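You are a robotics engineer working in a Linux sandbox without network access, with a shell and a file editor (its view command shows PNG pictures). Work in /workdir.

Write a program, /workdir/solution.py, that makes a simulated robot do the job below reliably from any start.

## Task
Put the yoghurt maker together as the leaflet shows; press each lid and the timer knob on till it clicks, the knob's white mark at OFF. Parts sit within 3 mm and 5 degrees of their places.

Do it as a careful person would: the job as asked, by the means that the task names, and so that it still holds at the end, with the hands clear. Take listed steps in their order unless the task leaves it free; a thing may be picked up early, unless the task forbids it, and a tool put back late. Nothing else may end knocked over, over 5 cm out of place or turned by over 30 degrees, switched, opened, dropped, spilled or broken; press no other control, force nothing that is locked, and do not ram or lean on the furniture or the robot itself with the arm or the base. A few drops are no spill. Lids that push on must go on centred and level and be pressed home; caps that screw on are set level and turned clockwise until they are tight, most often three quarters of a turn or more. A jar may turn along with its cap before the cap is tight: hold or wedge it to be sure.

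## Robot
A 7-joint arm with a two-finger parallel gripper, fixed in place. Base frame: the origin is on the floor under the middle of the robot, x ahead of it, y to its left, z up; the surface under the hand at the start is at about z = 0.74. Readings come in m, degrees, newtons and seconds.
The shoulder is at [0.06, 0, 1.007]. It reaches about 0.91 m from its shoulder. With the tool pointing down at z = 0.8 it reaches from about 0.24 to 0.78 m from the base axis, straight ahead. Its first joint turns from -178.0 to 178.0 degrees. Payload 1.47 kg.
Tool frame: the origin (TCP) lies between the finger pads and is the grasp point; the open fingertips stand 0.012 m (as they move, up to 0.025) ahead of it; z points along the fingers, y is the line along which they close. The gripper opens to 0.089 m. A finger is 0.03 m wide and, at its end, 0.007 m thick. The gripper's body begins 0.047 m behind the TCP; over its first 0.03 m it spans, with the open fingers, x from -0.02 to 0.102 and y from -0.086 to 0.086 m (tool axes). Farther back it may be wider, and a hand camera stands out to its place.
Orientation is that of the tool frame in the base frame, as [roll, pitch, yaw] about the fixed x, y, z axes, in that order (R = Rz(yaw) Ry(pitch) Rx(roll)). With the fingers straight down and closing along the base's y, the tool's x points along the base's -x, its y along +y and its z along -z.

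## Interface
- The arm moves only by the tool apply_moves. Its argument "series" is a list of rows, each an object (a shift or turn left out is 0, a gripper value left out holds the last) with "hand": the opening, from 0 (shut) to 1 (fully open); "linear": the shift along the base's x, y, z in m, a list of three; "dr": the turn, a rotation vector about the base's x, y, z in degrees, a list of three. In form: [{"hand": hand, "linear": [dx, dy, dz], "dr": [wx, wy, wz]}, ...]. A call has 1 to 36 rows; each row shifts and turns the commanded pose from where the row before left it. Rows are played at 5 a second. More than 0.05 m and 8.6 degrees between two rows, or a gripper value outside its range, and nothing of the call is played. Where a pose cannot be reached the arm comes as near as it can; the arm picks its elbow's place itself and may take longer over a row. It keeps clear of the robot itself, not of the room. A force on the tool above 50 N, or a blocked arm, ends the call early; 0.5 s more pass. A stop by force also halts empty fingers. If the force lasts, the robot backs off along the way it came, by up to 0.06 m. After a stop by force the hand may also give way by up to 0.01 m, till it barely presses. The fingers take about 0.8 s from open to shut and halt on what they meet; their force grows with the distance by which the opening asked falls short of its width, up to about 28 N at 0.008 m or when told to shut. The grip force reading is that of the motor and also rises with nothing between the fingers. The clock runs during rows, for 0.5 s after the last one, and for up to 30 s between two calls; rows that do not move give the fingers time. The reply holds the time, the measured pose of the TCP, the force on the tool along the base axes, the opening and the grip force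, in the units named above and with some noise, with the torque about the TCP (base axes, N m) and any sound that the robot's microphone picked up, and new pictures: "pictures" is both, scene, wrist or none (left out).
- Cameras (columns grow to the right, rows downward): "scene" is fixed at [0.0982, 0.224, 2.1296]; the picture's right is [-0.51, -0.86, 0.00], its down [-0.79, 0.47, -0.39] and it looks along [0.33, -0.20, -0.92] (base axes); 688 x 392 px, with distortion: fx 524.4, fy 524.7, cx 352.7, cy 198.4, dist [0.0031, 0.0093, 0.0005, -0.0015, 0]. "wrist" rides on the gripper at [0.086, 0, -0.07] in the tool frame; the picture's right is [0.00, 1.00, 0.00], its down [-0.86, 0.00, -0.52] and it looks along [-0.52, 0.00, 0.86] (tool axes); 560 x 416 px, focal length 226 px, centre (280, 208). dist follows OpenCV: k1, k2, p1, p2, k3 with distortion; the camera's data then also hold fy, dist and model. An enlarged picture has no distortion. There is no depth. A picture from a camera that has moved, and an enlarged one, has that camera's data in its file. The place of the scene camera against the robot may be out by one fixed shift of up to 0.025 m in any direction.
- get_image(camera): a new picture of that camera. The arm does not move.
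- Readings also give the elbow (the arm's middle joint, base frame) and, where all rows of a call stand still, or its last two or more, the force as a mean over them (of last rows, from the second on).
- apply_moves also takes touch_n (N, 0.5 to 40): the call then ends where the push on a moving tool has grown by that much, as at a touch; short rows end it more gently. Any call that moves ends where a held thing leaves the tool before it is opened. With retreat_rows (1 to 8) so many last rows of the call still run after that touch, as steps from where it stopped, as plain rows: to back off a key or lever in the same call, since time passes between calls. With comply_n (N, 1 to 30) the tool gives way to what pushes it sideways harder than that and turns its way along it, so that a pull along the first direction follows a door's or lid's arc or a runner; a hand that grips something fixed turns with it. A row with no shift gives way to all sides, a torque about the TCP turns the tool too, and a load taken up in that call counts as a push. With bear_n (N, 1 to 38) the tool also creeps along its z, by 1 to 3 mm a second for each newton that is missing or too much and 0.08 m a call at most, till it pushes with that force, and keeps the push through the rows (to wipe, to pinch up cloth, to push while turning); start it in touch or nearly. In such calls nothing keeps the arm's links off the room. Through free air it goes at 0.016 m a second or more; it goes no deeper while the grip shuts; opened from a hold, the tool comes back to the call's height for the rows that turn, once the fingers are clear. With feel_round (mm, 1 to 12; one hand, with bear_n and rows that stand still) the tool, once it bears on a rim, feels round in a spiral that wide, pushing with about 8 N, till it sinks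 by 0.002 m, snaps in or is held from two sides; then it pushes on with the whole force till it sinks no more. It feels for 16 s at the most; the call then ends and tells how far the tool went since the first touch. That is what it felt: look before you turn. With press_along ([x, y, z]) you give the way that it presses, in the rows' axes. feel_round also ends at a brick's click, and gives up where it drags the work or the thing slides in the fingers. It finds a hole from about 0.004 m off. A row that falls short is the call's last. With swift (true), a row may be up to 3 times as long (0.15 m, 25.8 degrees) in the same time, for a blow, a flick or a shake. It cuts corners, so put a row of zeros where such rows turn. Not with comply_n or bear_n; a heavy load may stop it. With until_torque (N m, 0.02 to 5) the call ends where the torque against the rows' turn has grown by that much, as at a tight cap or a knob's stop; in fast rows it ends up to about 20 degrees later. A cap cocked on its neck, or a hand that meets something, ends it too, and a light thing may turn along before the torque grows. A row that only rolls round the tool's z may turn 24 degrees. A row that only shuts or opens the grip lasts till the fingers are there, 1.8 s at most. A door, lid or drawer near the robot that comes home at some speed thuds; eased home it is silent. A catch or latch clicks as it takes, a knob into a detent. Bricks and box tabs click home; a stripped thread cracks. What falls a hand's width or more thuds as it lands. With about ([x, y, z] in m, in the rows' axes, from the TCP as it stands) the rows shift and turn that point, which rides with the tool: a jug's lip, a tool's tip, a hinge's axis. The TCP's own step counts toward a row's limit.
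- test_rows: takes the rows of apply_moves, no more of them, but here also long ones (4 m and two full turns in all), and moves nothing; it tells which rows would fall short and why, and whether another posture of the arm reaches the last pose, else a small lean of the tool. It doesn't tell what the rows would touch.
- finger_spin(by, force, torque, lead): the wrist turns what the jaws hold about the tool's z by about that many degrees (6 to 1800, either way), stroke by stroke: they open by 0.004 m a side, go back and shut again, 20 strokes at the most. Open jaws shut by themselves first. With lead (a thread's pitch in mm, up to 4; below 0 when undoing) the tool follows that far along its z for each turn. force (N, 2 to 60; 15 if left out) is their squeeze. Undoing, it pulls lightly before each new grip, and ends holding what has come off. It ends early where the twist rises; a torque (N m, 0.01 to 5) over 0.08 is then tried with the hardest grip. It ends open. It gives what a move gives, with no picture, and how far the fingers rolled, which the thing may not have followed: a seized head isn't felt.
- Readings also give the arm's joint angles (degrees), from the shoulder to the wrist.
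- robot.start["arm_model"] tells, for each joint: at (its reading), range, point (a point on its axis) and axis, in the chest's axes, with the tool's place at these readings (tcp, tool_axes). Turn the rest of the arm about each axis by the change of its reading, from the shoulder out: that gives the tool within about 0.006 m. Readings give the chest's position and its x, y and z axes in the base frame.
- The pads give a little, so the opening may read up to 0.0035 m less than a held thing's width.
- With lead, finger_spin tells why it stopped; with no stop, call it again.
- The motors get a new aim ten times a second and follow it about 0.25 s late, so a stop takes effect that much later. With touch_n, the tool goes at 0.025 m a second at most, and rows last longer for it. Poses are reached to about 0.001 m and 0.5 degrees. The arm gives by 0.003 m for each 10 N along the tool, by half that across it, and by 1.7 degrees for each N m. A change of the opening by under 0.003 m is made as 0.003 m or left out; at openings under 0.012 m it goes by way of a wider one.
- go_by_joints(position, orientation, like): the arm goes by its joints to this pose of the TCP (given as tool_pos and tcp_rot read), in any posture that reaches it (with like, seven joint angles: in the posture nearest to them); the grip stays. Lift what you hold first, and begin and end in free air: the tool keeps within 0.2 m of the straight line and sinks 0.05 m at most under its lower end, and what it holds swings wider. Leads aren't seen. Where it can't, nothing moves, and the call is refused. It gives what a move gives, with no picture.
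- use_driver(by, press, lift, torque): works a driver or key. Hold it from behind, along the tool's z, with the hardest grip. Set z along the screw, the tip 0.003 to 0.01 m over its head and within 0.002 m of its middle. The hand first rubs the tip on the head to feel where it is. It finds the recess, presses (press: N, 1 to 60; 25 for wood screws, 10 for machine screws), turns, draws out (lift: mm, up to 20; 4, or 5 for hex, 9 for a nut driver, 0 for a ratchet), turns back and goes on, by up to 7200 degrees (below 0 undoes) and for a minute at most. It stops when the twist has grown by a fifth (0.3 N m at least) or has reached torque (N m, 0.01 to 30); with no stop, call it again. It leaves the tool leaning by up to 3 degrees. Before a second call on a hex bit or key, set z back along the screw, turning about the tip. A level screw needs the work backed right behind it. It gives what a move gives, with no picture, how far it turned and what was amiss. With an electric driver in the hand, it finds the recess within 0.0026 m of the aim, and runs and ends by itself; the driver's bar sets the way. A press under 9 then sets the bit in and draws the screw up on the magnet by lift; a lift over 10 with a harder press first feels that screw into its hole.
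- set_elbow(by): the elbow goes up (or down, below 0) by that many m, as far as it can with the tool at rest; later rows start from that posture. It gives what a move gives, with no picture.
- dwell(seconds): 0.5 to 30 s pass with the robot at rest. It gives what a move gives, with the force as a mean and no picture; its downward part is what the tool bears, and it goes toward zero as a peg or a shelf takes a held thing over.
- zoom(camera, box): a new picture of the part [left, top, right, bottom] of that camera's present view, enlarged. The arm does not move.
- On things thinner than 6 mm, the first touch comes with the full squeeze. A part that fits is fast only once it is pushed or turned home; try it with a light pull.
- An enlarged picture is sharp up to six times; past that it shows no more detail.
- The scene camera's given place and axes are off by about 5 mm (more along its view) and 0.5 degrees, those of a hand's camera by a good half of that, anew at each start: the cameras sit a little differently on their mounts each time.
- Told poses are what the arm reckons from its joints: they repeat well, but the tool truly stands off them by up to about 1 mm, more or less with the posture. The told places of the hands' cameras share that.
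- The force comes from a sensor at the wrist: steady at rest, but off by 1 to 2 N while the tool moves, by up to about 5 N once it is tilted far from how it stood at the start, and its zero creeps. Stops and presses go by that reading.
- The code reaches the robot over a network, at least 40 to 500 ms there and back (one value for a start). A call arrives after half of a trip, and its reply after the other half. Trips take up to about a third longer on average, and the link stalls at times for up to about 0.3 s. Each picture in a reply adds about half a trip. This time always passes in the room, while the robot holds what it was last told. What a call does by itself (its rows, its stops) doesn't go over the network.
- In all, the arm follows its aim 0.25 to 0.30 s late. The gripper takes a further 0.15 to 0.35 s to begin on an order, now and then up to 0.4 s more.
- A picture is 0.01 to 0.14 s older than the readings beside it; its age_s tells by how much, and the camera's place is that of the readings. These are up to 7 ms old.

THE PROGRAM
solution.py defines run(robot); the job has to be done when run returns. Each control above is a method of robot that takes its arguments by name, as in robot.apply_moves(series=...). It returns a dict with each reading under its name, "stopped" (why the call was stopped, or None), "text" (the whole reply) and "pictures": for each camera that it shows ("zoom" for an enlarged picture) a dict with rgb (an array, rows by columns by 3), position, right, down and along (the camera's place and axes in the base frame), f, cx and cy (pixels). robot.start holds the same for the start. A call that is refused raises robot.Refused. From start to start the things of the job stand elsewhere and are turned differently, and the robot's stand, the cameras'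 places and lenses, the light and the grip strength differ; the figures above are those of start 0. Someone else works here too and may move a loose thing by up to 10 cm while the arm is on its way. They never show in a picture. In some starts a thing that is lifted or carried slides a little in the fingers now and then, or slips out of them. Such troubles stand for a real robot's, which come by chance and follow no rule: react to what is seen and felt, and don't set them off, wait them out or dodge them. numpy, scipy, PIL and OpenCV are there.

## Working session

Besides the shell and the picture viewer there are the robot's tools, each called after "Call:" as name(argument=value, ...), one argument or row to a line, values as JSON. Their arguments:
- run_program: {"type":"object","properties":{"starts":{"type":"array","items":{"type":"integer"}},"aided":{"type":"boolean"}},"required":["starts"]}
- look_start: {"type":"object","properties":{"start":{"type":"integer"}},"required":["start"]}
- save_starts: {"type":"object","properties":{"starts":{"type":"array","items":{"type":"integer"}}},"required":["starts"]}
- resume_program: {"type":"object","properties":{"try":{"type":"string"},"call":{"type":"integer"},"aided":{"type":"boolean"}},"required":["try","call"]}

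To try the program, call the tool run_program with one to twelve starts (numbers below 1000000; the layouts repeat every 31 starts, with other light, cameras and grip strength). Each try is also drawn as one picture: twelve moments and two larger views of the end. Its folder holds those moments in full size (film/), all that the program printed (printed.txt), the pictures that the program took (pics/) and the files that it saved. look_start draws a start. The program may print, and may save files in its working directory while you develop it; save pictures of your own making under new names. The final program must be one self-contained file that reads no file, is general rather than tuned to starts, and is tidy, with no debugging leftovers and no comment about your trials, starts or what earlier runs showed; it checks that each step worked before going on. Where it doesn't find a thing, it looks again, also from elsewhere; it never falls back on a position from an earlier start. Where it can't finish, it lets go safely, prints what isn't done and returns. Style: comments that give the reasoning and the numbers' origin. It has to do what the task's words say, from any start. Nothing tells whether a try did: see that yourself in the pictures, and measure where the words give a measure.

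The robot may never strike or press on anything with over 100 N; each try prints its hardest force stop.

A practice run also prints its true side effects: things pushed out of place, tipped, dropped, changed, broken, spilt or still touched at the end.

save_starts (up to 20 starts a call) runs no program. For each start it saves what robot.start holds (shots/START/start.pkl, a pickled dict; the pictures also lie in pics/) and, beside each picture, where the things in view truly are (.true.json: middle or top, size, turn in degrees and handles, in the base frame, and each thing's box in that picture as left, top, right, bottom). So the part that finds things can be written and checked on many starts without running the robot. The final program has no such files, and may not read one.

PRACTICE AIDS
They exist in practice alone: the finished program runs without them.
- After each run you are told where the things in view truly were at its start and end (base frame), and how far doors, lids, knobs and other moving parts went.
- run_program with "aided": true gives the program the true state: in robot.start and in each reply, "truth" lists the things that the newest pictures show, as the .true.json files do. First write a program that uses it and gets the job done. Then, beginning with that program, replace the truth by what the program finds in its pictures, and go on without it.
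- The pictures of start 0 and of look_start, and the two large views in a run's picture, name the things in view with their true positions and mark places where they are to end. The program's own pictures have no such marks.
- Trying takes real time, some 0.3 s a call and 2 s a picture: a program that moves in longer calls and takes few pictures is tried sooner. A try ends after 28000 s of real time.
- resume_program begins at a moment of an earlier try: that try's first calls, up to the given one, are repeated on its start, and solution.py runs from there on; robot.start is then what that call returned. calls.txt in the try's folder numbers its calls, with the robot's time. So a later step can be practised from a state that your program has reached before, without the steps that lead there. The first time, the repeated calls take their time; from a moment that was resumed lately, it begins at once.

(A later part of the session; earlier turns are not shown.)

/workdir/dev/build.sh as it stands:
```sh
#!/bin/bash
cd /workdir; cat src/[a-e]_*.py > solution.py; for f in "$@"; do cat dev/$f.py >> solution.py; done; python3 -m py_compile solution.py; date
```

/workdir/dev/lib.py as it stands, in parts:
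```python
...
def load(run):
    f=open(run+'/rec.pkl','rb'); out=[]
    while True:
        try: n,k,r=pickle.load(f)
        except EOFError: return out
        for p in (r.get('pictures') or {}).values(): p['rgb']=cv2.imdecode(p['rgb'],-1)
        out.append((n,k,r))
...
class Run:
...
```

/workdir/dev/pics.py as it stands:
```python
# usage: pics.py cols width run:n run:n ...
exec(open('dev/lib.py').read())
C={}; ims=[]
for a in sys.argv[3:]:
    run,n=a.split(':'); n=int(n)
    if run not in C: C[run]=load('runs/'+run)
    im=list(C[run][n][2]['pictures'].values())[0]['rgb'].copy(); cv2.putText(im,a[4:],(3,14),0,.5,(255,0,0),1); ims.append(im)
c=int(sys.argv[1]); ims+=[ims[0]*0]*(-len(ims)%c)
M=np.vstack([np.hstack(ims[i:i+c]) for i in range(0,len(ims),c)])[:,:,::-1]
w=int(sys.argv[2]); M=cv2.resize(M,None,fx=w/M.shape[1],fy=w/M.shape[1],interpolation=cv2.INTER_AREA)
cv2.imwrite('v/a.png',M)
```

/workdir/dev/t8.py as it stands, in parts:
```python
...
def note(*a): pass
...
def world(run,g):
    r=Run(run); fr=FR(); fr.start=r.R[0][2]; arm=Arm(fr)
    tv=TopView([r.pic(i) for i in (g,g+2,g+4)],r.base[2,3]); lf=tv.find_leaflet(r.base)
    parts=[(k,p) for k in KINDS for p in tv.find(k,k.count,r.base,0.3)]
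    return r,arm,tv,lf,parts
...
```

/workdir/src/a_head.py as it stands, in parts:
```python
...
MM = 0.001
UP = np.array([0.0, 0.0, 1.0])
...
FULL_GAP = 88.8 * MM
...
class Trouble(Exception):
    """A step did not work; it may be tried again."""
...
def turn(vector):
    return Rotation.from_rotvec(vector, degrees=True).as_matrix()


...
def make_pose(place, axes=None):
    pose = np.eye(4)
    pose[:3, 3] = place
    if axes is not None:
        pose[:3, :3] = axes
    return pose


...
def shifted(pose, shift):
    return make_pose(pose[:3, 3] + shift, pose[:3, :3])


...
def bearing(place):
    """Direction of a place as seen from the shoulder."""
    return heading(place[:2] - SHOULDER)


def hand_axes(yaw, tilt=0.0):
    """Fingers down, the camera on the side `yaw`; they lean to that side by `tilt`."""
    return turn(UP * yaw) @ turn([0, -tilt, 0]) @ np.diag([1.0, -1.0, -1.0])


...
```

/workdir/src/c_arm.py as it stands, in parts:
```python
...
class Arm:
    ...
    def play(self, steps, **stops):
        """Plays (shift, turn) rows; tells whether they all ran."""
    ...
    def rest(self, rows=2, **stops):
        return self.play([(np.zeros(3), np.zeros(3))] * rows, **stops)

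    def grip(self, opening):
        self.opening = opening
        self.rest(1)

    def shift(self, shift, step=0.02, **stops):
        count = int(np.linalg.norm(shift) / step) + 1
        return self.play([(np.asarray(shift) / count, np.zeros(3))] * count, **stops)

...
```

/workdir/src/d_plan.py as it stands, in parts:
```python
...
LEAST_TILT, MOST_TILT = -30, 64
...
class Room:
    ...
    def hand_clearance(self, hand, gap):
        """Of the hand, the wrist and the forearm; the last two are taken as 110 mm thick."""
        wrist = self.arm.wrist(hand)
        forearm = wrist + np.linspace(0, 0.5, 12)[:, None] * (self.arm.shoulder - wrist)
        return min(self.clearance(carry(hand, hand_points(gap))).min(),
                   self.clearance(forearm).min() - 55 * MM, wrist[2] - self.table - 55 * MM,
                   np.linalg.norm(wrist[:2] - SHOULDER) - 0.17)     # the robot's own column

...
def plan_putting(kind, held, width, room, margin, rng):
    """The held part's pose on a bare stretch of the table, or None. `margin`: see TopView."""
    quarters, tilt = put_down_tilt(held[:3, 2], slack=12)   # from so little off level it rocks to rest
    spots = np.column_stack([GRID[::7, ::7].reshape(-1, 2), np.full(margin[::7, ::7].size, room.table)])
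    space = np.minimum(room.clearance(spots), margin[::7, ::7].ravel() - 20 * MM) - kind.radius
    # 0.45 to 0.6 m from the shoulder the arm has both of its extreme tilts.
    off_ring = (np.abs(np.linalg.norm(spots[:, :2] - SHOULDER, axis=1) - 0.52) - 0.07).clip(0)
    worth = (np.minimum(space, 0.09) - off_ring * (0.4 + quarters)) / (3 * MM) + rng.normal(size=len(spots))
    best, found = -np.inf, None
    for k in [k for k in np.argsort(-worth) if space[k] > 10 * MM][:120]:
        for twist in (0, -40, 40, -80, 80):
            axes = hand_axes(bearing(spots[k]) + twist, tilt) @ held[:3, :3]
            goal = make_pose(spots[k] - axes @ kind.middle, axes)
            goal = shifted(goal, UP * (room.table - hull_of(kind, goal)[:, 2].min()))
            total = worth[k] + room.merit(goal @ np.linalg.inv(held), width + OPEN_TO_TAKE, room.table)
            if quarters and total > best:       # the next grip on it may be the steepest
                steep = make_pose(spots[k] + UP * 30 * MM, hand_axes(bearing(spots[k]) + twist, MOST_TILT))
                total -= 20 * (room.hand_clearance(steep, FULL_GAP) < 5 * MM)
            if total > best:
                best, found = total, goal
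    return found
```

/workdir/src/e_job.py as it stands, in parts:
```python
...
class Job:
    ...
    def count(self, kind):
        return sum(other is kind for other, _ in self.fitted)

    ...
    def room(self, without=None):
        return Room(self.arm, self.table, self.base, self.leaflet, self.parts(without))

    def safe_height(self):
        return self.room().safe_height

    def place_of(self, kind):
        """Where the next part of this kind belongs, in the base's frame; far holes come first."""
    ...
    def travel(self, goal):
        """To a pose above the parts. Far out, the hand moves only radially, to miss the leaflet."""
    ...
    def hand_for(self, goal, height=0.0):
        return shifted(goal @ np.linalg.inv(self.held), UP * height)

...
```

```bash
cd /workdir && python3 - <<'E'
def sub(f,pairs):
    s=open(f).read()
    for a,b in pairs:
        assert s.count(a)==1,(f,a,s.count(a))
        s=s.replace(a,b)
    open(f,'w').write(s)
sub('src/d_plan.py',[
('''        for twist in (0, -40, 40, -80, 80):
            axes = hand_axes(bearing(spots[k]) + twist, tilt) @ held[:3, :3]
''','''        outward = bearing(spots[k])
        if quarters:    # the next grip on it may be the steepest
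            steep = make_pose(spots[k] + UP * 30 * MM, hand_axes(outward, MOST_TILT))
            worth[k] -= 20 * (room.hand_clearance(steep, FULL_GAP) < 5 * MM)
        for twist in (0, -45, 45, -90, 90) if worth[k] + 25 > best else ():
            axes = hand_axes(outward + twist, tilt) @ held[:3, :3]
'''),
('''            if quarters and total > best:       # the next grip on it may be the steepest
                steep = make_pose(spots[k] + UP * 30 * MM, hand_axes(bearing(spots[k]) + twist, MOST_TILT))
                total -= 20 * (room.hand_clearance(steep, FULL_GAP) < 5 * MM)
''','''            total -= 15 * abs(axes[:, 2] @ turn(UP * outward)[:, 1])    # a lying part is to point along the arm
'''),
])
sub('dev/t8.py',[("r=Run(run); fr","r=Run(run); g=[i for i,x in enumerate(r.R) if x[0]=='get_image'][0]; fr")])
E
python3 dev/t8.py 1 010_start9 010_start2 011_start3 011_start4
```

```text
010_start9 jar 90 R=0.48 dir=18: [0/18 w54 -> 0/0 R=0.51 lean 90] [-28/0 w54 -> 62/0 R=0.45 lean 0] 1.1s
010_start9 jar 90 R=0.46 dir=145: [-28/142 w54 -> 62/0 R=0.45 lean 0] 0.6s
010_start9 jar 90 R=0.45 dir=83: [-28/78 w54 -> 62/0 R=0.54 lean 0] 0.6s
010_start9 jar 180 R=0.82 dir=20: [60/3 w54 -> -30/0 R=0.56 lean 90] [60/-0 w54 -> -30/0 R=0.52 lean 0] 0.9s
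010_start9 lid 180 R=0.55 dir=-39: [-28/69 w59 -> 62/0 R=0.55 lean 90] [-28/0 w59 -> 62/0 R=0.48 lean 0] 1.4s
010_start9 lid 180 R=0.52 dir=-53: [-28/-5 w59 -> 62/0 R=0.53 lean 90] [-28/0 w59 -> 62/0 R=0.52 lean 0] 1.4s
010_start9 lid 90 R=0.48 dir=-0: [-28/-0 w59 -> 62/0 R=0.57 lean 0] 0.5s
010_start9 knob 90 R=0.36 dir=-5: [-28/-5 w28 -> 62/0 R=0.54 lean 0] 0.4s
010_start9 knob 180 R=0.54 dir=10: [-28/-76 w28 -> 62/0 R=0.49 lean 90] [-28/0 w28 -> 62/0 R=0.48 lean 0] 1.0s
010_start9 jar 0 R=0.45 dir=41: [0/1 w54 -> 0/0 R=0.48 lean 0] 0.5s
010_start9 rack 0 R=0.64 dir=20: [0/-0 w16 -> 0/0 R=0.52 lean 0] 1.1s
010_start9 dome 0 R=0.71 dir=-26: [12/-2 w31 -> 12/0 R=0.51 lean 0] 0.5s
010_start2 jar 90 R=0.61 dir=18: [0/18 w54 -> -0/0 R=0.56 lean 90] [0/0 w54 -> -0/0 R=0.55 lean 90] [0/0 w54 -> -0/0 R=0.56 lean 90] [0/0 w54 -> -0/0 R=0.56 lean 90] 1.0s
010_start2 jar 90 R=0.28 dir=150: [-4/-34 w54 -> -4/0 R=0.58 lean 90] [64/0 w54 -> -26/0 R=0.44 lean 0] 0.6s
010_start2 jar 90 R=0.36 dir=-63: [-28/-57 w54 -> 62/0 R=0.60 lean 0] 0.5s
010_start2 jar 180 R=0.41 dir=46: [-28/12 w54 -> 62/-0 R=0.55 lean 90] [0/0 w54 -> -0/0 R=0.55 lean 90] [0/0 w54 -> -0/0 R=0.54 lean 90] [-28/0 w54 -> 62/0 R=0.59 lean 0] 1.8s
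010_start2 lid 180 R=0.55 dir=-41: [-28/11 w59 -> 62/0 R=0.56 lean 90] [0/90 w14 -> 0/90 R=0.45 lean 90] [-28/0 w59 -> 62/0 R=0.57 lean 0] 1.8s
010_start2 lid 180 R=0.32 dir=-34: [-28/42 w59 -> 62/0 R=0.46 lean 90] [-28/0 w59 -> 62/0 R=0.51 lean 0] 1.5s
010_start2 lid 90 R=0.76 dir=172: [19/-1 w59 -> 20/0 R=0.55 lean 90] [64/-0 w59 -> -26/0 R=0.50 lean 0] 1.2s
010_start2 knob 90 R=0.33 dir=-71: [-28/-67 w28 -> 62/0 R=0.56 lean 0] 0.4s
010_start2 knob 180 R=0.30 dir=13: [-28/-3 w28 -> 62/0 R=0.56 lean 90] [0/0 w28 -> 0/0 R=0.56 lean 90] [0/0 w28 -> -0/0 R=0.46 lean 90] [-28/0 w28 -> 62/0 R=0.47 lean 0] 1.4s
010_start2 jar 0 R=0.57 dir=59: [0/-1 w54 -> 0/0 R=0.59 lean 0] 0.5s
010_start2 rack 0 R=0.69 dir=17: [4/-5 w16 -> 4/0 R=0.59 lean 0] 0.9s
010_start2 dome 0 R=0.70 dir=-25: [12/4 w31 -> 12/0 R=0.52 lean 0] 0.6s
011_start3 jar 90 R=0.55 dir=-45: [-28/-48 w54 -> 62/0 R=0.51 lean 0] 0.6s
011_start3 jar 90 R=0.56 dir=-145: [0/37 w54 -> 0/0 R=0.62 lean 90] [64/0 w54 -> -26/0 R=0.56 lean 0] 0.5s
011_start3 jar 90 R=0.42 dir=60: [0/56 w54 -> 0/0 R=0.55 lean 90] [0/0 w54 -> 0/0 R=0.55 lean 90] [0/0 w54 -> 0/-0 R=0.54 lean 90] [-28/0 w54 -> 62/0 R=0.58 lean 0] 1.1s
011_start3 jar 180 R=0.56 dir=45: [-28/22 w54 -> 62/0 R=0.54 lean 90] [-28/0 w54 -> 62/0 R=0.57 lean 0] 1.4s
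011_start3 lid 180 R=0.48 dir=-40: [-28/-22 w59 -> 62/0 R=0.54 lean 90] [-28/0 w59 -> 62/0 R=0.55 lean 0] 1.5s
011_start3 lid 180 R=0.51 dir=-47: [-28/-0 w59 -> 62/0 R=0.48 lean 90] [-28/0 w59 -> 62/0 R=0.54 lean 0] 1.5s
011_start3 lid 90 R=0.50 dir=42: [-28/40 w59 -> 62/0 R=0.58 lean 0] 0.6s
011_start3 knob 90 R=0.27 dir=-73: [-28/-67 w28 -> 62/0 R=0.54 lean 0] 0.4s
011_start3 knob 180 R=0.34 dir=-7: [-28/69 w28 -> 62/-0 R=0.46 lean 90] [-28/0 w28 -> 62/0 R=0.56 lean 0] 1.0s
011_start3 jar 0 R=0.81 dir=36: [28/-1 w54 -> 28/0 R=0.58 lean 0] 0.8s
011_start3 rack 0 R=0.67 dir=21: [0/-1 w16 -> 0/0 R=0.58 lean 0] 1.0s
011_start3 dome 0 R=0.63 dir=-24: [4/3 w31 -> 4/0 R=0.51 lean 0] 0.4s
011_start4 jar 90 R=0.44 dir=-135: [-28/-131 w54 -> 62/0 R=0.52 lean 0] 0.6s
011_start4 jar 90 R=0.23 dir=53: [-28/45 w54 -> 62/0 R=0.54 lean 0] 0.5s
011_start4 jar 90 R=0.50 dir=93: [-28/88 w54 -> 62/0 R=0.45 lean 0] 0.7s
011_start4 jar 180 R=0.58 dir=49: [-28/-49 w54 -> 62/0 R=0.48 lean 90] [0/0 w54 -> -0/0 R=0.54 lean 90] [-28/0 w54 -> 62/0 R=0.51 lean 0] 2.0s
011_start4 lid 180 R=0.69 dir=-47: [60/2 w59 -> -30/0 R=0.49 lean 90] [64/-0 w59 -> -26/0 R=0.47 lean 0] 1.4s
011_start4 lid 180 R=0.72 dir=-42: [-28/112 w59 -> 62/0 R=0.56 lean 90] [0/90 w14 -> -0/-90 R=0.57 lean 90] [60/0 w59 -> -30/0 R=0.51 lean 0] 1.9s
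011_start4 lid 90 R=0.61 dir=172: [64/-8 w59 -> -26/0 R=0.47 lean 0] 0.6s
011_start4 knob 90 R=0.38 dir=106: [-28/101 w28 -> 62/0 R=0.46 lean 0] 0.4s
011_start4 knob 180 R=0.35 dir=-6: [-28/-100 w28 -> 62/0 R=0.49 lean 90] [-28/0 w28 -> 62/0 R=0.57 lean 0] 1.0s
011_start4 jar 0 R=0.82 dir=44: [32/2 w54 -> 32/0 R=0.55 lean 0] 0.9s
011_start4 rack 0 R=0.81 dir=16: [28/4 w16 -> 28/0 R=0.59 lean 0] 0.8s
011_start4 dome 0 R=0.71 dir=-40: [12/3 w31 -> 12/0 R=0.51 lean 0] 0.5s
```

```bash
cd /workdir && python3 - <<'E'
def sub(f,pairs):
    s=open(f).read()
    for a,b in pairs:
        assert s.count(a)==1,(f,a,s.count(a))
        s=s.replace(a,b)
    open(f,'w').write(s)
sub('src/d_plan.py',[
('''        if quarters:    # the next grip on it may be the steepest
            steep = make_pose(spots[k] + UP * 30 * MM, hand_axes(outward, MOST_TILT))
            worth[k] -= 20 * (room.hand_clearance(steep, FULL_GAP) < 5 * MM)
''','''        for extreme in (LEAST_TILT, MOST_TILT) if quarters else ():     # the next grip on it will be one of these
            steep = make_pose(spots[k] + UP * 25 * MM, hand_axes(outward, extreme))
            worth[k] -= 20 * (room.hand_clearance(steep, FULL_GAP) < 10 * MM)
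'''),
])
E
python3 dev/t8.py 1 010_start9 010_start2 011_start3 011_start4 | grep -c "\[0/0 w.. -> -*0/-*0 R=0... lean 90\]"
cat > dev/x_fall.py <<'E'
# ---- dev only: lets parts fall on purpose, to practise the recovery
_JobB=Job
class Job(_JobB):
    def __init__(s,r):
        super().__init__(r); s.xr=np.random.default_rng(int(abs(r.start['tool_pos'][0])*1e4)+int(abs(r.start['tool_pos'][1])*1e4)+SEED); s.dropped={}
    def set_in(s,spin):
        k=s.holding; key=(k.name,s.count(k))
        if key in s.dropped or s.xr.random()>PDROP[k.name]: s.dropped[key]=1; return super().set_in(spin)
        s.dropped[key]=1; mode=s.xr.choice(MODES if k.rolls else ['here','way','near'])
        goal=s.base@s.place_of(k)@spin; end=s.hand_for(goal,s.safe_height()-goal[2,3]); way=(s.arm.pose-end)[:3,3]*[1,1,0]; n=0
        if mode=='way': s.travel(shifted(end,way*s.xr.uniform(0.15,0.7)))
        if mode=='near': s.travel(shifted(end,way/np.linalg.norm(way)*s.xr.choice([0.001,0.005,0.02,0.05])))
        if mode=='flip':
            spot=plan_putting(k,s.held,s.width,s.room(),s.top_view.margin,s.xr)[:3,3]
            s.travel(make_pose(spot+UP*0.16,hand_axes(bearing(spot),20)))
            s.arm.play([(np.zeros(3),turn(UP*bearing(spot))@[0,-5.5,0])]*10); n=int(s.xr.choice([4,8]))
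            s.arm.play([(np.zeros(3),s.arm.pose[:3,2]*20)]*n); s.arm.shift(-UP*0.04)
        s.holding=None; s.arm.grip(FULL_GAP); s.arm.rest(2)
        if n: s.arm.shift(UP*0.06); s.arm.play([(np.zeros(3),-s.arm.pose[:3,2]*20)]*n)
        note('=== DROP',k.name,mode,s.arm.pose[:3,3]); raise Trouble('injected')
SEED=0; MODES=['here','way','near','flip','flip']; PDROP={'rack':.4,'jar':.35,'lid':.35,'dome':.4,'knob':.8}
E
dev/build.sh debug x_fall
```

```text
4
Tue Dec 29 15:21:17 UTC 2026
```

Call:
run_program(
  starts=[0,3,9,13],
  aided=true,
)

```text
start 0: the program ran to its end; ended at 1632 s after 898 calls; force stops 0; side effects: none; picture: runs/012_start0/film.png
truly, at the start (base frame, m): yoghurt maker base middle [0.603, 0.02, 0.773], turned -90.0 degrees; green jar rack middle [0.7, -0.222, 0.78], turned 177.0 degrees; glass yoghurt jar middle [0.359, -0.06, 0.775], turned 26.0 degrees; glass yoghurt jar middle [0.532, -0.21, 0.775], turned -66.0 degrees; glass yoghurt jar middle [0.505, -0.305, 0.775], turned 130.0 degrees; glass yoghurt jar middle [0.509, -0.405, 0.775], turned 99.0 degrees; glass yoghurt jar middle [0.666, -0.487, 0.775], turned 176.0 degrees; clear dome cover middle [0.701, 0.264, 0.789], turned -89.0 degrees; yellow jar lid middle [0.374, 0.125, 0.747], turned 45.0 degrees; yellow jar lid middle [0.504, 0.21, 0.747], turned 30.0 degrees; yellow jar lid middle [0.495, 0.345, 0.747], turned 16.0 degrees; yellow jar lid middle [0.534, 0.434, 0.747], turned -77.0 degrees; yellow jar lid middle [0.663, 0.434, 0.747], turned 20.0 degrees; black timer knob middle [0.456, -0.168, 0.749], turned -146.0 degrees
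truly, at the end (base frame, m): yoghurt maker base middle [0.603, 0.02, 0.773], turned -90.0 degrees; green jar rack middle [0.631, 0.019, 0.814], turned -162.0 degrees; glass yoghurt jar middle [0.682, -0.017, 0.809], turned -4.0 degrees; glass yoghurt jar middle [0.568, 0.02, 0.809], turned -180.0 degrees; glass yoghurt jar middle [0.682, 0.057, 0.809], turned 50.0 degrees; glass yoghurt jar middle [0.612, -0.04, 0.809], turned 179.0 degrees; glass yoghurt jar middle [0.611, 0.08, 0.809], turned 88.0 degrees; clear dome cover middle [0.63, 0.019, 0.847], turned 172.0 degrees; yellow jar lid middle [0.682, -0.017, 0.84], turned 25.0 degrees; yellow jar lid middle [0.682, 0.057, 0.84], turned 172.0 degrees; yellow jar lid middle [0.612, -0.04, 0.84], turned -42.0 degrees; yellow jar lid middle [0.611, 0.08, 0.84], turned -107.0 degrees; yellow jar lid middle [0.568, 0.02, 0.84], turned 15.0 degrees; black timer knob middle [0.495, 0.02, 0.786], turned -90.0 degrees

start 3: the program ran to its end; ended at 1520 s after 832 calls; force stops 0; side effects: ym jar4 broken; picture: runs/012_start3/film.png
truly, at the start (base frame, m): yoghurt maker base middle [0.603, 0.02, 0.773], turned -90.0 degrees; green jar rack middle [0.675, -0.231, 0.78], turned -72.0 degrees; glass yoghurt jar middle [0.325, -0.252, 0.775], turned -64.0 degrees; glass yoghurt jar middle [0.5, -0.23, 0.775], turned -89.0 degrees; glass yoghurt jar middle [0.373, -0.391, 0.775], turned -81.0 degrees; glass yoghurt jar middle [0.478, -0.385, 0.775], turned -114.0 degrees; glass yoghurt jar middle [0.762, -0.419, 0.775], turned 149.0 degrees; clear dome cover middle [0.697, 0.264, 0.789], turned -81.0 degrees; yellow jar lid middle [0.363, 0.088, 0.747], turned 156.0 degrees; yellow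 jar lid middle [0.417, 0.204, 0.747], turned -82.0 degrees; yellow jar lid middle [0.342, 0.338, 0.747], turned 39.0 degrees; yellow jar lid middle [0.469, 0.385, 0.747], turned -63.0 degrees; yellow jar lid middle [0.725, 0.457, 0.747], turned -69.0 degrees; black timer knob middle [0.395, -0.012, 0.749], turned 160.0 degrees
truly, at the end (base frame, m): yoghurt maker base middle [0.603, 0.02, 0.773], turned -90.0 degrees; green jar rack middle [0.63, 0.02, 0.814], turned -18.0 degrees; glass yoghurt jar middle [0.612, -0.04, 0.809], turned -98.0 degrees; glass yoghurt jar middle [0.611, 0.08, 0.809], turned -118.0 degrees; glass yoghurt jar middle [0.681, -0.017, 0.809], turned -65.0 degrees; glass yoghurt jar middle [0.682, 0.057, 0.809], turned -23.0 degrees; glass yoghurt jar middle [5.517, -8.642, -60.007], turned 83.0 degrees; clear dome cover middle [0.697, 0.263, 0.789], turned -81.0 degrees; yellow jar lid middle [0.363, 0.088, 0.747], turned 156.0 degrees; yellow jar lid middle [0.417, 0.204, 0.747], turned -82.0 degrees; yellow jar lid middle [0.36, 0.44, 0.747], turned -125.0 degrees; yellow jar lid middle [0.424, -0.466, 0.747], turned 162.0 degrees; black timer knob middle [0.395, -0.012, 0.749], turned 160.0 degrees; leaflet middle [0.929, 0.02, 0.873], turned -90.0 degrees

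start 9: the program ran to its end; ended at 1909 s after 1045 calls; force stops 0; side effects: none; picture: runs/012_start9/film.png
truly, at the start (base frame, m): yoghurt maker base middle [0.656, 0.028, 0.773], turned -87.0 degrees; green jar rack middle [0.664, -0.229, 0.78], turned -84.0 degrees; glass yoghurt jar middle [0.395, -0.31, 0.775], turned -40.0 degrees; glass yoghurt jar middle [0.364, -0.111, 0.775], turned -29.0 degrees; glass yoghurt jar middle [0.504, -0.355, 0.775], turned -4.0 degrees; glass yoghurt jar middle [0.557, -0.485, 0.775], turned -128.0 degrees; glass yoghurt jar middle [0.86, -0.312, 0.775], turned 6.0 degrees; clear dome cover middle [0.69, 0.264, 0.789], turned -90.0 degrees; yellow jar lid middle [0.456, 0.126, 0.747], turned 95.0 degrees; yellow jar lid middle [0.519, 0.258, 0.747], turned 21.0 degrees; yellow jar lid middle [0.438, 0.387, 0.747], turned 110.0 degrees; yellow jar lid middle [0.563, 0.426, 0.747], turned 137.0 degrees; yellow jar lid middle [0.685, 0.446, 0.747], turned 132.0 degrees; black timer knob middle [0.437, -0.044, 0.749], turned -80.0 degrees
truly, at the end (base frame, m): yoghurt maker base middle [0.656, 0.028, 0.773], turned -87.0 degrees; green jar rack middle [0.684, 0.029, 0.814], turned -88.0 degrees; glass yoghurt jar middle [0.667, -0.032, 0.809], turned 65.0 degrees; glass yoghurt jar middle [0.737, -0.006, 0.809], turned -42.0 degrees; glass yoghurt jar middle [0.734, 0.068, 0.809], turned 84.0 degrees; glass yoghurt jar middle [0.663, 0.088, 0.809], turned -140.0 degrees; glass yoghurt jar middle [0.621, 0.027, 0.809], turned 92.0 degrees; clear dome cover middle [0.701, 0.346, 0.789], turned 102.0 degrees; yellow jar lid middle [0.737, -0.006, 0.84], turned 131.0 degrees; yellow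 jar lid middle [0.734, 0.068, 0.84], turned -172.0 degrees; yellow jar lid middle [0.667, -0.032, 0.84], turned 43.0 degrees; yellow jar lid middle [0.663, 0.088, 0.84], turned 110.0 degrees; yellow jar lid middle [0.621, 0.027, 0.84], turned 97.0 degrees; black timer knob middle [0.437, -0.044, 0.749], turned -80.0 degrees; leaflet middle [0.929, 0.02, 0.873], turned -90.0 degrees

start 13: the program ran to its end; ended at 1622 s after 1057 calls; force stops 0; side effects: none; picture: runs/012_start13/film.png
truly, at the start (base frame, m): yoghurt maker base middle [0.672, -0.042, 0.773], turned -91.0 degrees; green jar rack middle [0.758, -0.32, 0.78], turned -4.0 degrees; glass yoghurt jar middle [0.474, -0.092, 0.775], turned -53.0 degrees; glass yoghurt jar middle [0.564, -0.429, 0.775], turned -180.0 degrees; glass yoghurt jar middle [0.711, -0.499, 0.775], turned 161.0 degrees; glass yoghurt jar middle [0.379, -0.252, 0.775], turned 69.0 degrees; glass yoghurt jar middle [0.584, -0.343, 0.775], turned -150.0 degrees; clear dome cover middle [0.724, 0.222, 0.789], turned -89.0 degrees; yellow jar lid middle [0.478, 0.144, 0.747], turned -95.0 degrees; yellow jar lid middle [0.559, 0.234, 0.747], turned -101.0 degrees; yellow jar lid middle [0.331, 0.203, 0.747], turned 1.0 degrees; yellow jar lid middle [0.47, 0.377, 0.747], turned 179.0 degrees; yellow jar lid middle [0.691, 0.444, 0.747], turned 177.0 degrees; black timer knob middle [0.56, -0.19, 0.749], turned -131.0 degrees
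truly, at the end (base frame, m): yoghurt maker base middle [0.672, -0.042, 0.773], turned -91.0 degrees; green jar rack middle [0.7, -0.042, 0.814], turned -19.0 degrees; glass yoghurt jar middle [0.636, -0.042, 0.809], turned 29.0 degrees; glass yoghurt jar middle [0.68, -0.102, 0.809], turned -73.0 degrees; glass yoghurt jar middle [0.681, 0.017, 0.809], turned 113.0 degrees; glass yoghurt jar middle [0.75, -0.079, 0.809], turned 12.0 degrees; glass yoghurt jar middle [0.751, -0.007, 0.809], turned -45.0 degrees; clear dome cover middle [0.7, -0.042, 0.847], turned 16.0 degrees; yellow jar lid middle [0.751, -0.007, 0.84], turned -161.0 degrees; yellow jar lid middle [0.68, -0.102, 0.84], turned 103.0 degrees; yellow jar lid middle [0.75, -0.079, 0.84], turned -46.0 degrees; yellow jar lid middle [0.681, 0.017, 0.84], turned 149.0 degrees; yellow jar lid middle [0.636, -0.042, 0.84], turned 76.0 degrees; black timer knob middle [0.541, 0.01, 0.754], turned -116.0 degrees
```

```bash
cd /workdir && cat > dev/sum.sh <<'E'
#!/bin/bash
# summary of a dev run
grep -E "DROP|Looking|ASIDE|PUT|FOUND|ADOPT|PLAN|Not done|together|final|Trace|Error|MOVED|OFF" runs/$1/out.txt | cut -c1-${2:-135} | sed 's/  */ /g'
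E
chmod +x dev/sum.sh; dev/sum.sh 012_start0 | grep -v PLAN | head -60; echo; dev/sum.sh 012_start3 | grep -v PLAN | head -24
```

```text
[31] MOVED IN HAND [0.66 0.17 2.45]
[36] MOVED IN HAND [ 0.13 -0.07 3.41]
[68] MOVED IN HAND [-0.41 0.01 -0.48]
Looking again: the part slipped out of the fingers.
[107] === DROP jar here [ 0.5 -0.31 0.93]
Looking again: injected.
[126] FOUND jar None
[134] FOUND jar [ 551.24 -226.13 765.88] lean 90.5 err [0.76 0.13 1.12] true tilt 90
[134] ASIDE jar [ 0.52 -0.24 0.77] 90.5 tilt 29.6 twist 52.5 0.05
[140] PUT jar [ 0.34 -0.38] 0.0 62.51 0.0
Looking again: a move ended early (out of reach).
[162] MOVED IN HAND [-7.63 0.34 0.59]
[162] TRUTH OFF [ 2.72 0.43 -1.16] 0 9
[162] PUT jar [0.34 0.48] 0.05 8.97 0.02
Looking again: a move ended early (out of reach).
[165] MOVED IN HAND [ 7.23 -0.31 2.97]
[165] PUT jar [0.34 0.48] 0.05 0.52 0.05
Looking again: a move ended early (out of reach).
[169] PUT jar [0.34 0.38] 0.05 0.52 0.06
Looking again: a move ended early (out of reach).
[172] PUT jar [0.34 0.5 ] 0.05 0.52 0.05
Looking again: a move ended early (out of reach).
[175] PUT jar [0.36 0.42] 0.05 0.52 0.05
Looking again: a move ended early (out of reach).
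[178] PUT jar [ 0.36 -0.4 ] 0.05 0.52 0.05
Looking again: the part slipped out of the fingers.
[222] FOUND jar [ 581.63 -128.86 766.86] lean 90.0 err [ 0.37 -0.14 0.14] true tilt 90
[222] ASIDE jar [ 0.55 -0.15 0.77] 90.0 tilt 23.2 twist 39.11 0.05
Looking again: the part slipped out of the fingers.
[247] FOUND jar None
[255] FOUND jar [ 440.7 -403.67 765.73] lean 90.49 err [ 0.3 -0.33 1.27] true tilt 90
[255] ASIDE jar [ 0.41 -0.4 0.77] 90.49 tilt 28.0 twist 44.25 0.05
[261] MOVED IN HAND [-0.76 -0.28 0.8 ]
[261] PUT jar [ 0.53 -0.3 ] 0.0 61.5 0.03
[263] TRUTH OFF [ 1.93 -0.01 0.87] 1 0
[282] TRUTH OFF [0.44 0.19 3.55] 0 0
[286] TRUTH OFF [0.65 0.03 3.54] 0 0
[313] === DROP jar flip [ 0.53 -0.36 0.92]
Looking again: injected.
[330] FOUND jar [ 579.23 -120.08 766.75] lean 90.0 err [-0.23 0.08 0.25] true tilt 90
[330] ASIDE jar [ 0.55 -0.13 0.77] 90.0 tilt 24.0 twist 30.46 0.05
[336] PUT jar [0.34 0.39] 90.0 24.0 0.0
[338] MOVED IN HAND [-1.38 -0.5 0.2 ]
[346] ASIDE jar [0.33 0.39 0.77] 90.0 tilt 28.0 twist -0.51 0.05
[352] MOVED IN HAND [-1.02 -0.39 -1.39]
[352] TRUTH OFF [ 0.65 -0.49 2.15] 90 90
[352] PUT jar [0.36 0.5 ] 0.0 62.03 0.04
Looking again: a move ended early (out of reach).
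[380] FOUND jar None
[440] === DROP jar near [0.56 0.04 0.93]
Looking again: injected.
[455] FOUND jar [565.02 8.38 817.21] lean 50.78 err [-0.02 -0.38 0.79] true tilt 50
[461] FOUND jar [564.44 8.25 817.58] lean 50.13 err [ 0.56 -0.25 0.42] true tilt 50
[461] ASIDE jar [0.57 0.03 0.8 ] 50.13 tilt 7.66 twist -97.37 0.05
[467] MOVED IN HAND [ 0.27 -0.53 -0.2 ]
[467] PUT jar [ 0.57 -0.25] 0.0 47.6 0.05
[492] MOVED IN HAND [-0.31 0.04 -0.43]
[559] === DROP lid flip [ 0.47 -0.36 0.92]
Looking again: injected.
[740] === DROP dome near [0.64 0.04 0.98]

Looking again: the part slipped out of the fingers.
[79] FOUND jar [ 388.94 -210.03 767.43] lean 90.0 err [ 0.06 -0.97 -0.43] true tilt 90
[79] ASIDE jar [ 0.36 -0.23 0.77] 90.0 tilt 33.93 twist 55.48 0.05
[85] MOVED IN HAND [-0.99 -0.06 -1.33]
[85] PUT jar [0.34 0.52] 0.0 61.4 0.01
[106] === DROP jar here [0.34 0.52 0.93]
Looking again: injected.
[125] FOUND jar None
[179] FOUND jar [212.16 617.83 767.25] lean 90.0 err [ 0.84 -0.83 -0.25] true tilt 90
[179] ASIDE jar [0.24 0.6 0.77] 90.0 tilt 28.0 twist 67.34 0.05
[185] MOVED IN HAND [1.01 0.04 1.51]
[185] PUT jar [ 0.4 -0.44] 0.0 61.38 -0.0
[187] MOVED IN HAND [2.64 0.06 7.38]
[187] TRUTH OFF [ 1.65 -0.31 1.29] 1 2
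[219] ASIDE jar [ 0.76 -0.42 0.74] 0.0 tilt 32.0 twist 0.82 0.05
[228] PUT jar [ 0.34 -0.36] 0.42 32.32 -0.01
[256] === DROP jar flip [ 0.34 -0.49 0.92]
Looking again: injected.
[271] FOUND jar None
[288] MOVED IN HAND [-0.19 -0.08 -0.43]
Looking again: no jar was found.
[309] FOUND jar None
Looking again: no jar was found.
[328] FOUND jar None
```

```bash
cd /workdir && sed -n '135,147p;159,168p' runs/012_start0/log.txt | grep -v zoom | sed 's/apply//; s/F=\[[^]]*\]//' | cut -c1-330; sed -n '353,358p' runs/012_start0/log.txt | sed 's/apply//; s/F=\[[^]]*\]//'| cut -c1-330
```

```text
135  {'n': 12, 'd': [93.9, 50.7, -58.3], 'h': 68.0} t=235.4 p=[0.557, -0.2369, 0.9163]  gap=0.068 q=[-16, 44, -7, 62, -8, 101, -47] 
136  {'touch_n': 5, 'n': 16, 'd': [0.0, 0.0, -78.5], 'h': 68.0} t=239.4 p=[0.5566, -0.2371, 0.837]  gap=0.068 q=[-16, 47, -6, 70, -8, 90, -45] 
137  {'touch_n': 5, 'n': 12, 'd': [-3.7, 8.9, -54.6], 'h': 68.0} t=242.7 p=[0.5534, -0.2285, 0.7833]  gap=0.068 q=[-16, 50, -6, 74, -8, 83, -43] 
138  {'n': 1, 'd': [0.0, 0.0, 0.0], 'h': 44.0} t=244.3 p=[0.5533, -0.2286, 0.7833]  gap=0.0529 q=[-16, 50, -6, 74, -8, 84, -43] mean force: [0.14, 0.05, 0.13]
139  {'n': 7, 'd': [0.0, 0.0, 133.1], 'h': 44.0} t=246.6 p=[0.5538, -0.2284, 0.9166]  gap=0.0529 q=[-16, 42, -6, 65, -8, 100, -46] 
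141  {'n': 19, 'd': [-225.0, -137.7, -8.2], 'h': 44.0} t=252.8 p=[0.3287, -0.365, 0.9069]  gap=0.0529 q=[54, -45, -96, 164, 28, -67, -51] 
143  {'n': 1, 'd': [0.0, -1.3, 1.4], 'h': 44.0} t=254.3 p=[0.3282, -0.3666, 0.9087]  gap=0.0529 q=[53, -46, -96, 164, 26, -68, -50] 
144  {'touch_n': 5, 'n': 22, 'd': [0.0, 0.0, -106.8], 'h': 44.0} t=259.5 p=[0.3286, -0.3663, 0.8005]  gap=0.0529 q=[71, -66, -126, 157, 4, -82, -53] 
145  {'touch_n': 4, 'n': 11, 'd': [0.0, 0.0, -21.0], 'h': 44.0} t=262.5 p=[0.3288, -0.3665, 0.7799]  gap=0.0529 q=[72, -69, -129, 154, 1, -84, -54] 
146  {'touch_n': 3, 'n': 12, 'd': [0.0, 0.0, -8.0], 'h': 44.0} t=265.1 p=[0.3285, -0.3667, 0.7762]  gap=0.0529 q=[72, -70, -130, 154, 0, -84, -54] stopped in row 9: the force on the tool changed by as much as was asked; the commanded pose now lies on the row's line, as far along as the tool got
147  {'n': 1, 'd': [0.0, 0.0, 0.0], 'h': 62.0} t=266.6 p=[0.3285, -0.3666, 0.7762]  gap=0.0621 q=[72, -70, -130, 154, 0, -84, -54] mean force: [-0.39, -0.21, 0.56]
160  {'n': 16, 'd': [342.6, 436.1, 0.5], 'h': 44.0} t=291.3 p=[0.5814, -0.0686, 0.9309]  gap=0.0524 q=[145, -66, -98, 61, 114, -94, -175] out of reach, approached as far as the arm can: row 12 (row 12: joint 6, 7 at its end (1 is at the shoulder); short by 0.031 m and 6.0 degrees)
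161  {'n': 2, 'd': [0.0, 0.0, 0.0], 'h': 44.0} t=292.5 p=[0.5813, -0.0691, 0.9314]  gap=0.0524 q=[145, -66, -98, 60, 114, -94, -175] mean force: [0.18, 0.09, -0.85]
163  {'n': 16, 'd': [-243.1, 548.4, 2.0], 'h': 44.0} t=296.4 p=[0.4095, 0.3183, 0.9329]  gap=0.0524 q=[175, -63, -87, 94, 113, -86, -138] out of reach, approached as far as the arm can: row 12 (row 12: joint 1 at its end (1 is at the shoulder); short by 0.037 m and 3.0 degrees)
164  {'n': 2, 'd': [0.0, 0.0, 0.0], 'h': 44.0} t=297.6 p=[0.4104, 0.3178, 0.9327]  gap=0.0524 q=[175, -63, -87, 94, 113, -86, -138] mean force: [-0.04, 0.1, -0.86]
166  {'n': 6, 'd': [-70.5, 163.8, 3.3], 'h': 44.0} t=299.1 p=[0.4111, 0.3186, 0.9333]  gap=0.0524 q=[176, -63, -87, 94, 113, -86, -138] out of reach, approached as far as the arm can: row 1 (row 1: joint 1 at its end (1 is at the shoulder); short by 0.017 m and 2.0 degrees)
167  {'n': 2, 'd': [0.0, 0.0, 0.0], 'h': 44.0} t=300.4 p=[0.411, 0.3186, 0.9333]  gap=0.0524 q=[176, -63, -87, 94, 113, -86, -138] mean force: [-0.06, 0.01, -0.9]
168  {'n': 1, 'd': [0.0, 0.0, 5.6], 'h': 44.0} t=301.4 p=[0.4109, 0.3186, 0.9385]  gap=0.0524 q=[176, -60, -89, 93, 115, -85, -139] 
353  {'n': 14, 'd': [-4.2, 65.5, -7.1], 'h': 44.0} t=661.9 p=[0.3525, 0.488, 0.9093]  gap=0.0541 q=[-48, -26, 108, 130, 158, 23, -136] 
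354 zoom
355  {'n': 1, 'd': [0.4, 0.5, -0.1], 'h': 44.0} t=663.4 p=[0.3525, 0.4893, 0.9089]  gap=0.0541 q=[-48, -27, 108, 130, 159, 24, -136] 
356  {'touch_n': 5, 'n': 22, 'd': [0.0, 0.0, -106.7], 'h': 44.0} t=668.6 p=[0.3524, 0.4893, 0.8011]  gap=0.0541 q=[-66, -38, 129, 131, 172, 38, -144] 
357  {'touch_n': 4, 'n': 11, 'd': [0.0, 0.0, -21.1], 'h': 44.0} t=671.6 p=[0.3525, 0.4886, 0.7799]  gap=0.0541 q=[-67, -42, 130, 130, 174, 40, -143] 
358  {'touch_n': 3, 'n': 12, 'd': [0.0, 0.0, -8.0], 'h': 44.0} t=674.0 p=[0.3528, 0.4889, 0.7777]  gap=0.0541 q=[-67, -42, 130, 130, 174, 41, -143] stopped in row 8: the force on the tool changed by as much as was asked; the commanded pose now lies on the row's line, as far along as the tool got
```

```bash
cd /workdir && dev/sum.sh 012_start9 110| grep -v -E "PLAN|MOVED|OFF" | tail -32; echo; dev/sum.sh 012_start13 110 | grep -v -E "PLAN|MOVED|OFF" | tail -30
```

```text
Looking again: the dome is not where it was seen.
[772] FOUND dome None
Looking again: the dome is not where it was seen.
[791] FOUND dome None
Looking again: the dome is not where it was seen.
[810] FOUND dome None
[820] FOUND dome None
Looking again: the dome is not where it was seen.
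[839] FOUND dome None
[849] FOUND dome None
Looking again: the dome is not where it was seen.
[868] FOUND dome None
Looking again: the dome is not where it was seen.
[887] FOUND dome None
Looking again: the dome is not where it was seen.
[906] FOUND dome None
[916] FOUND dome None
Looking again: the dome is not where it was seen.
[935] FOUND dome None
[945] FOUND dome None
Looking again: the dome is not where it was seen.
[964] FOUND dome None
Looking again: the dome is not where it was seen.
[983] FOUND dome None
Looking again: the dome is not where it was seen.
[1002] FOUND dome None
[1012] FOUND dome None
Looking again: the dome is not where it was seen.
[1031] FOUND dome None
[1041] FOUND dome None
Looking again: the dome is not where it was seen.
Not done: 1 x dome not in place; 1 x knob not in place.

Looking again: the hand can't get at the knob.
[823] FOUND knob [540.27 10.63 754.56] lean 90.0 err [ 0.73 -0.63 -0.56] true tilt 92
Looking again: the hand can't get at the knob.
[842] FOUND knob None
[850] FOUND knob [540.24 10.63 754.56] lean 90.0 err [ 0.76 -0.63 -0.56] true tilt 92
Looking again: the hand can't get at the knob.
[869] FOUND knob None
[877] FOUND knob [540.03 10.64 754.56] lean 90.0 err [ 0.97 -0.64 -0.56] true tilt 92
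Looking again: the hand can't get at the knob.
[894] FOUND knob [540.2 10.86 754.56] lean 90.0 err [ 0.8 -0.86 -0.56] true tilt 92
Looking again: the hand can't get at the knob.
[911] FOUND knob [540.08 10.7 754.56] lean 90.0 err [ 0.92 -0.7 -0.56] true tilt 92
Looking again: the hand can't get at the knob.
[930] FOUND knob None
[938] FOUND knob [540.07 10.6 754.56] lean 90.0 err [ 0.93 -0.6 -0.56] true tilt 92
Looking again: the hand can't get at the knob.
[957] FOUND knob None
[965] FOUND knob [540.21 10.6 754.56] lean 90.0 err [ 0.79 -0.6 -0.56] true tilt 92
Looking again: the hand can't get at the knob.
[982] FOUND knob [540.11 10.67 754.56] lean 90.0 err [ 0.89 -0.67 -0.56] true tilt 92
Looking again: the hand can't get at the knob.
[999] FOUND knob [539.98 10.76 754.56] lean 90.0 err [ 1.02 -0.76 -0.56] true tilt 92
Looking again: the hand can't get at the knob.
[1018] FOUND knob None
[1026] FOUND knob [540.34 10.84 754.56] lean 90.0 err [ 0.66 -0.84 -0.56] true tilt 92
Looking again: the hand can't get at the knob.
[1045] FOUND knob None
[1053] FOUND knob [540.26 10.6 754.56] lean 90.0 err [ 0.74 -0.6 -0.56] true tilt 92
Looking again: the hand can't get at the knob.
Not done: 1 x knob not in place.
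```

```bash
cd /workdir && grep -A14 "DROP dome" runs/012_start9/out.txt | cut -c1-110; grep -h -E "PLAN knob" runs/01[02]_*/out.txt; python3 - <<'E'
exec(open('dev/lib.py').read())
for run in ('010_start1','010_start2','012_start13'):
    R=load('runs/'+run); q=np.array([r['joint angles'] for n,k,r in R if 'joint angles' in r]); print(run,q.min(0),q.max(0),np.percentile(abs(q[:,2]),[50,90]),np.percentile(abs(q[:,4]),[50,90]))
E
python3 dev/pics.py 3 1300 012_start9:768 012_start9:770 012_start9:772 012_start13:819 012_start13:821 012_start13:823
```

```text
[580] === DROP dome way [0.68 0.08 0.98]
Looking again: injected.
[589] survey ['dome', 'knob']
[592] locate dome [18.72 -0.72 -0.  ] 0.01
[599] solid dome [625.49 303.61 868.84] 137.68 0.0
[599] FOUND dome None
Looking again: the dome is not where it was seen.
[612] survey ['dome', 'knob']
[618] solid dome [687.53  29.4  830.68] 46.13 0.89
[618] FOUND dome None
[621] locate dome [0. 0. 0.] 0.0
[628] solid dome [615.2  328.61 870.57] 96.82 0.0
[628] FOUND dome None
Looking again: the dome is not where it was seen.
[641] survey ['dome', 'knob']
[529] PLAN knob [ 0.42 -0.16] 0.0 100.0
[555] PLAN knob [ 0.41 -0.03] 0.0 100.0
[808] PLAN knob [ 0.46 -0.17] 0.0 125.0
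[852] PLAN knob [ 0.57 -0.19] 0.0 160.0
[612] PLAN knob [ 0.56 -0.19] 20.0 -19.98
010_start1 [ -75.7  -32.8  -51.1   17.4  -32.4   -0.5 -136.8] [ 68.9  68.8 139.7 158.5 126.3 101.6 158.3] [14.3  33.06] [ 8.8  21.22]
010_start2 [ -39.9  -36.8  -43.9   19.6  -17.1  -34.4 -159.1] [ 62.1  76.1  34.6 162.3  24.3 100.1 120.5] [13.15 25.4 ] [ 5.3  12.01]
012_start13 [-105.9  -31.7  -62.3   23.2  -43.5  -84.  -116.3] [ 36.3  65.9  63.2 167.7  43.9 112.3 138.3] [11.6  33.74] [ 8.6 31.2]
```

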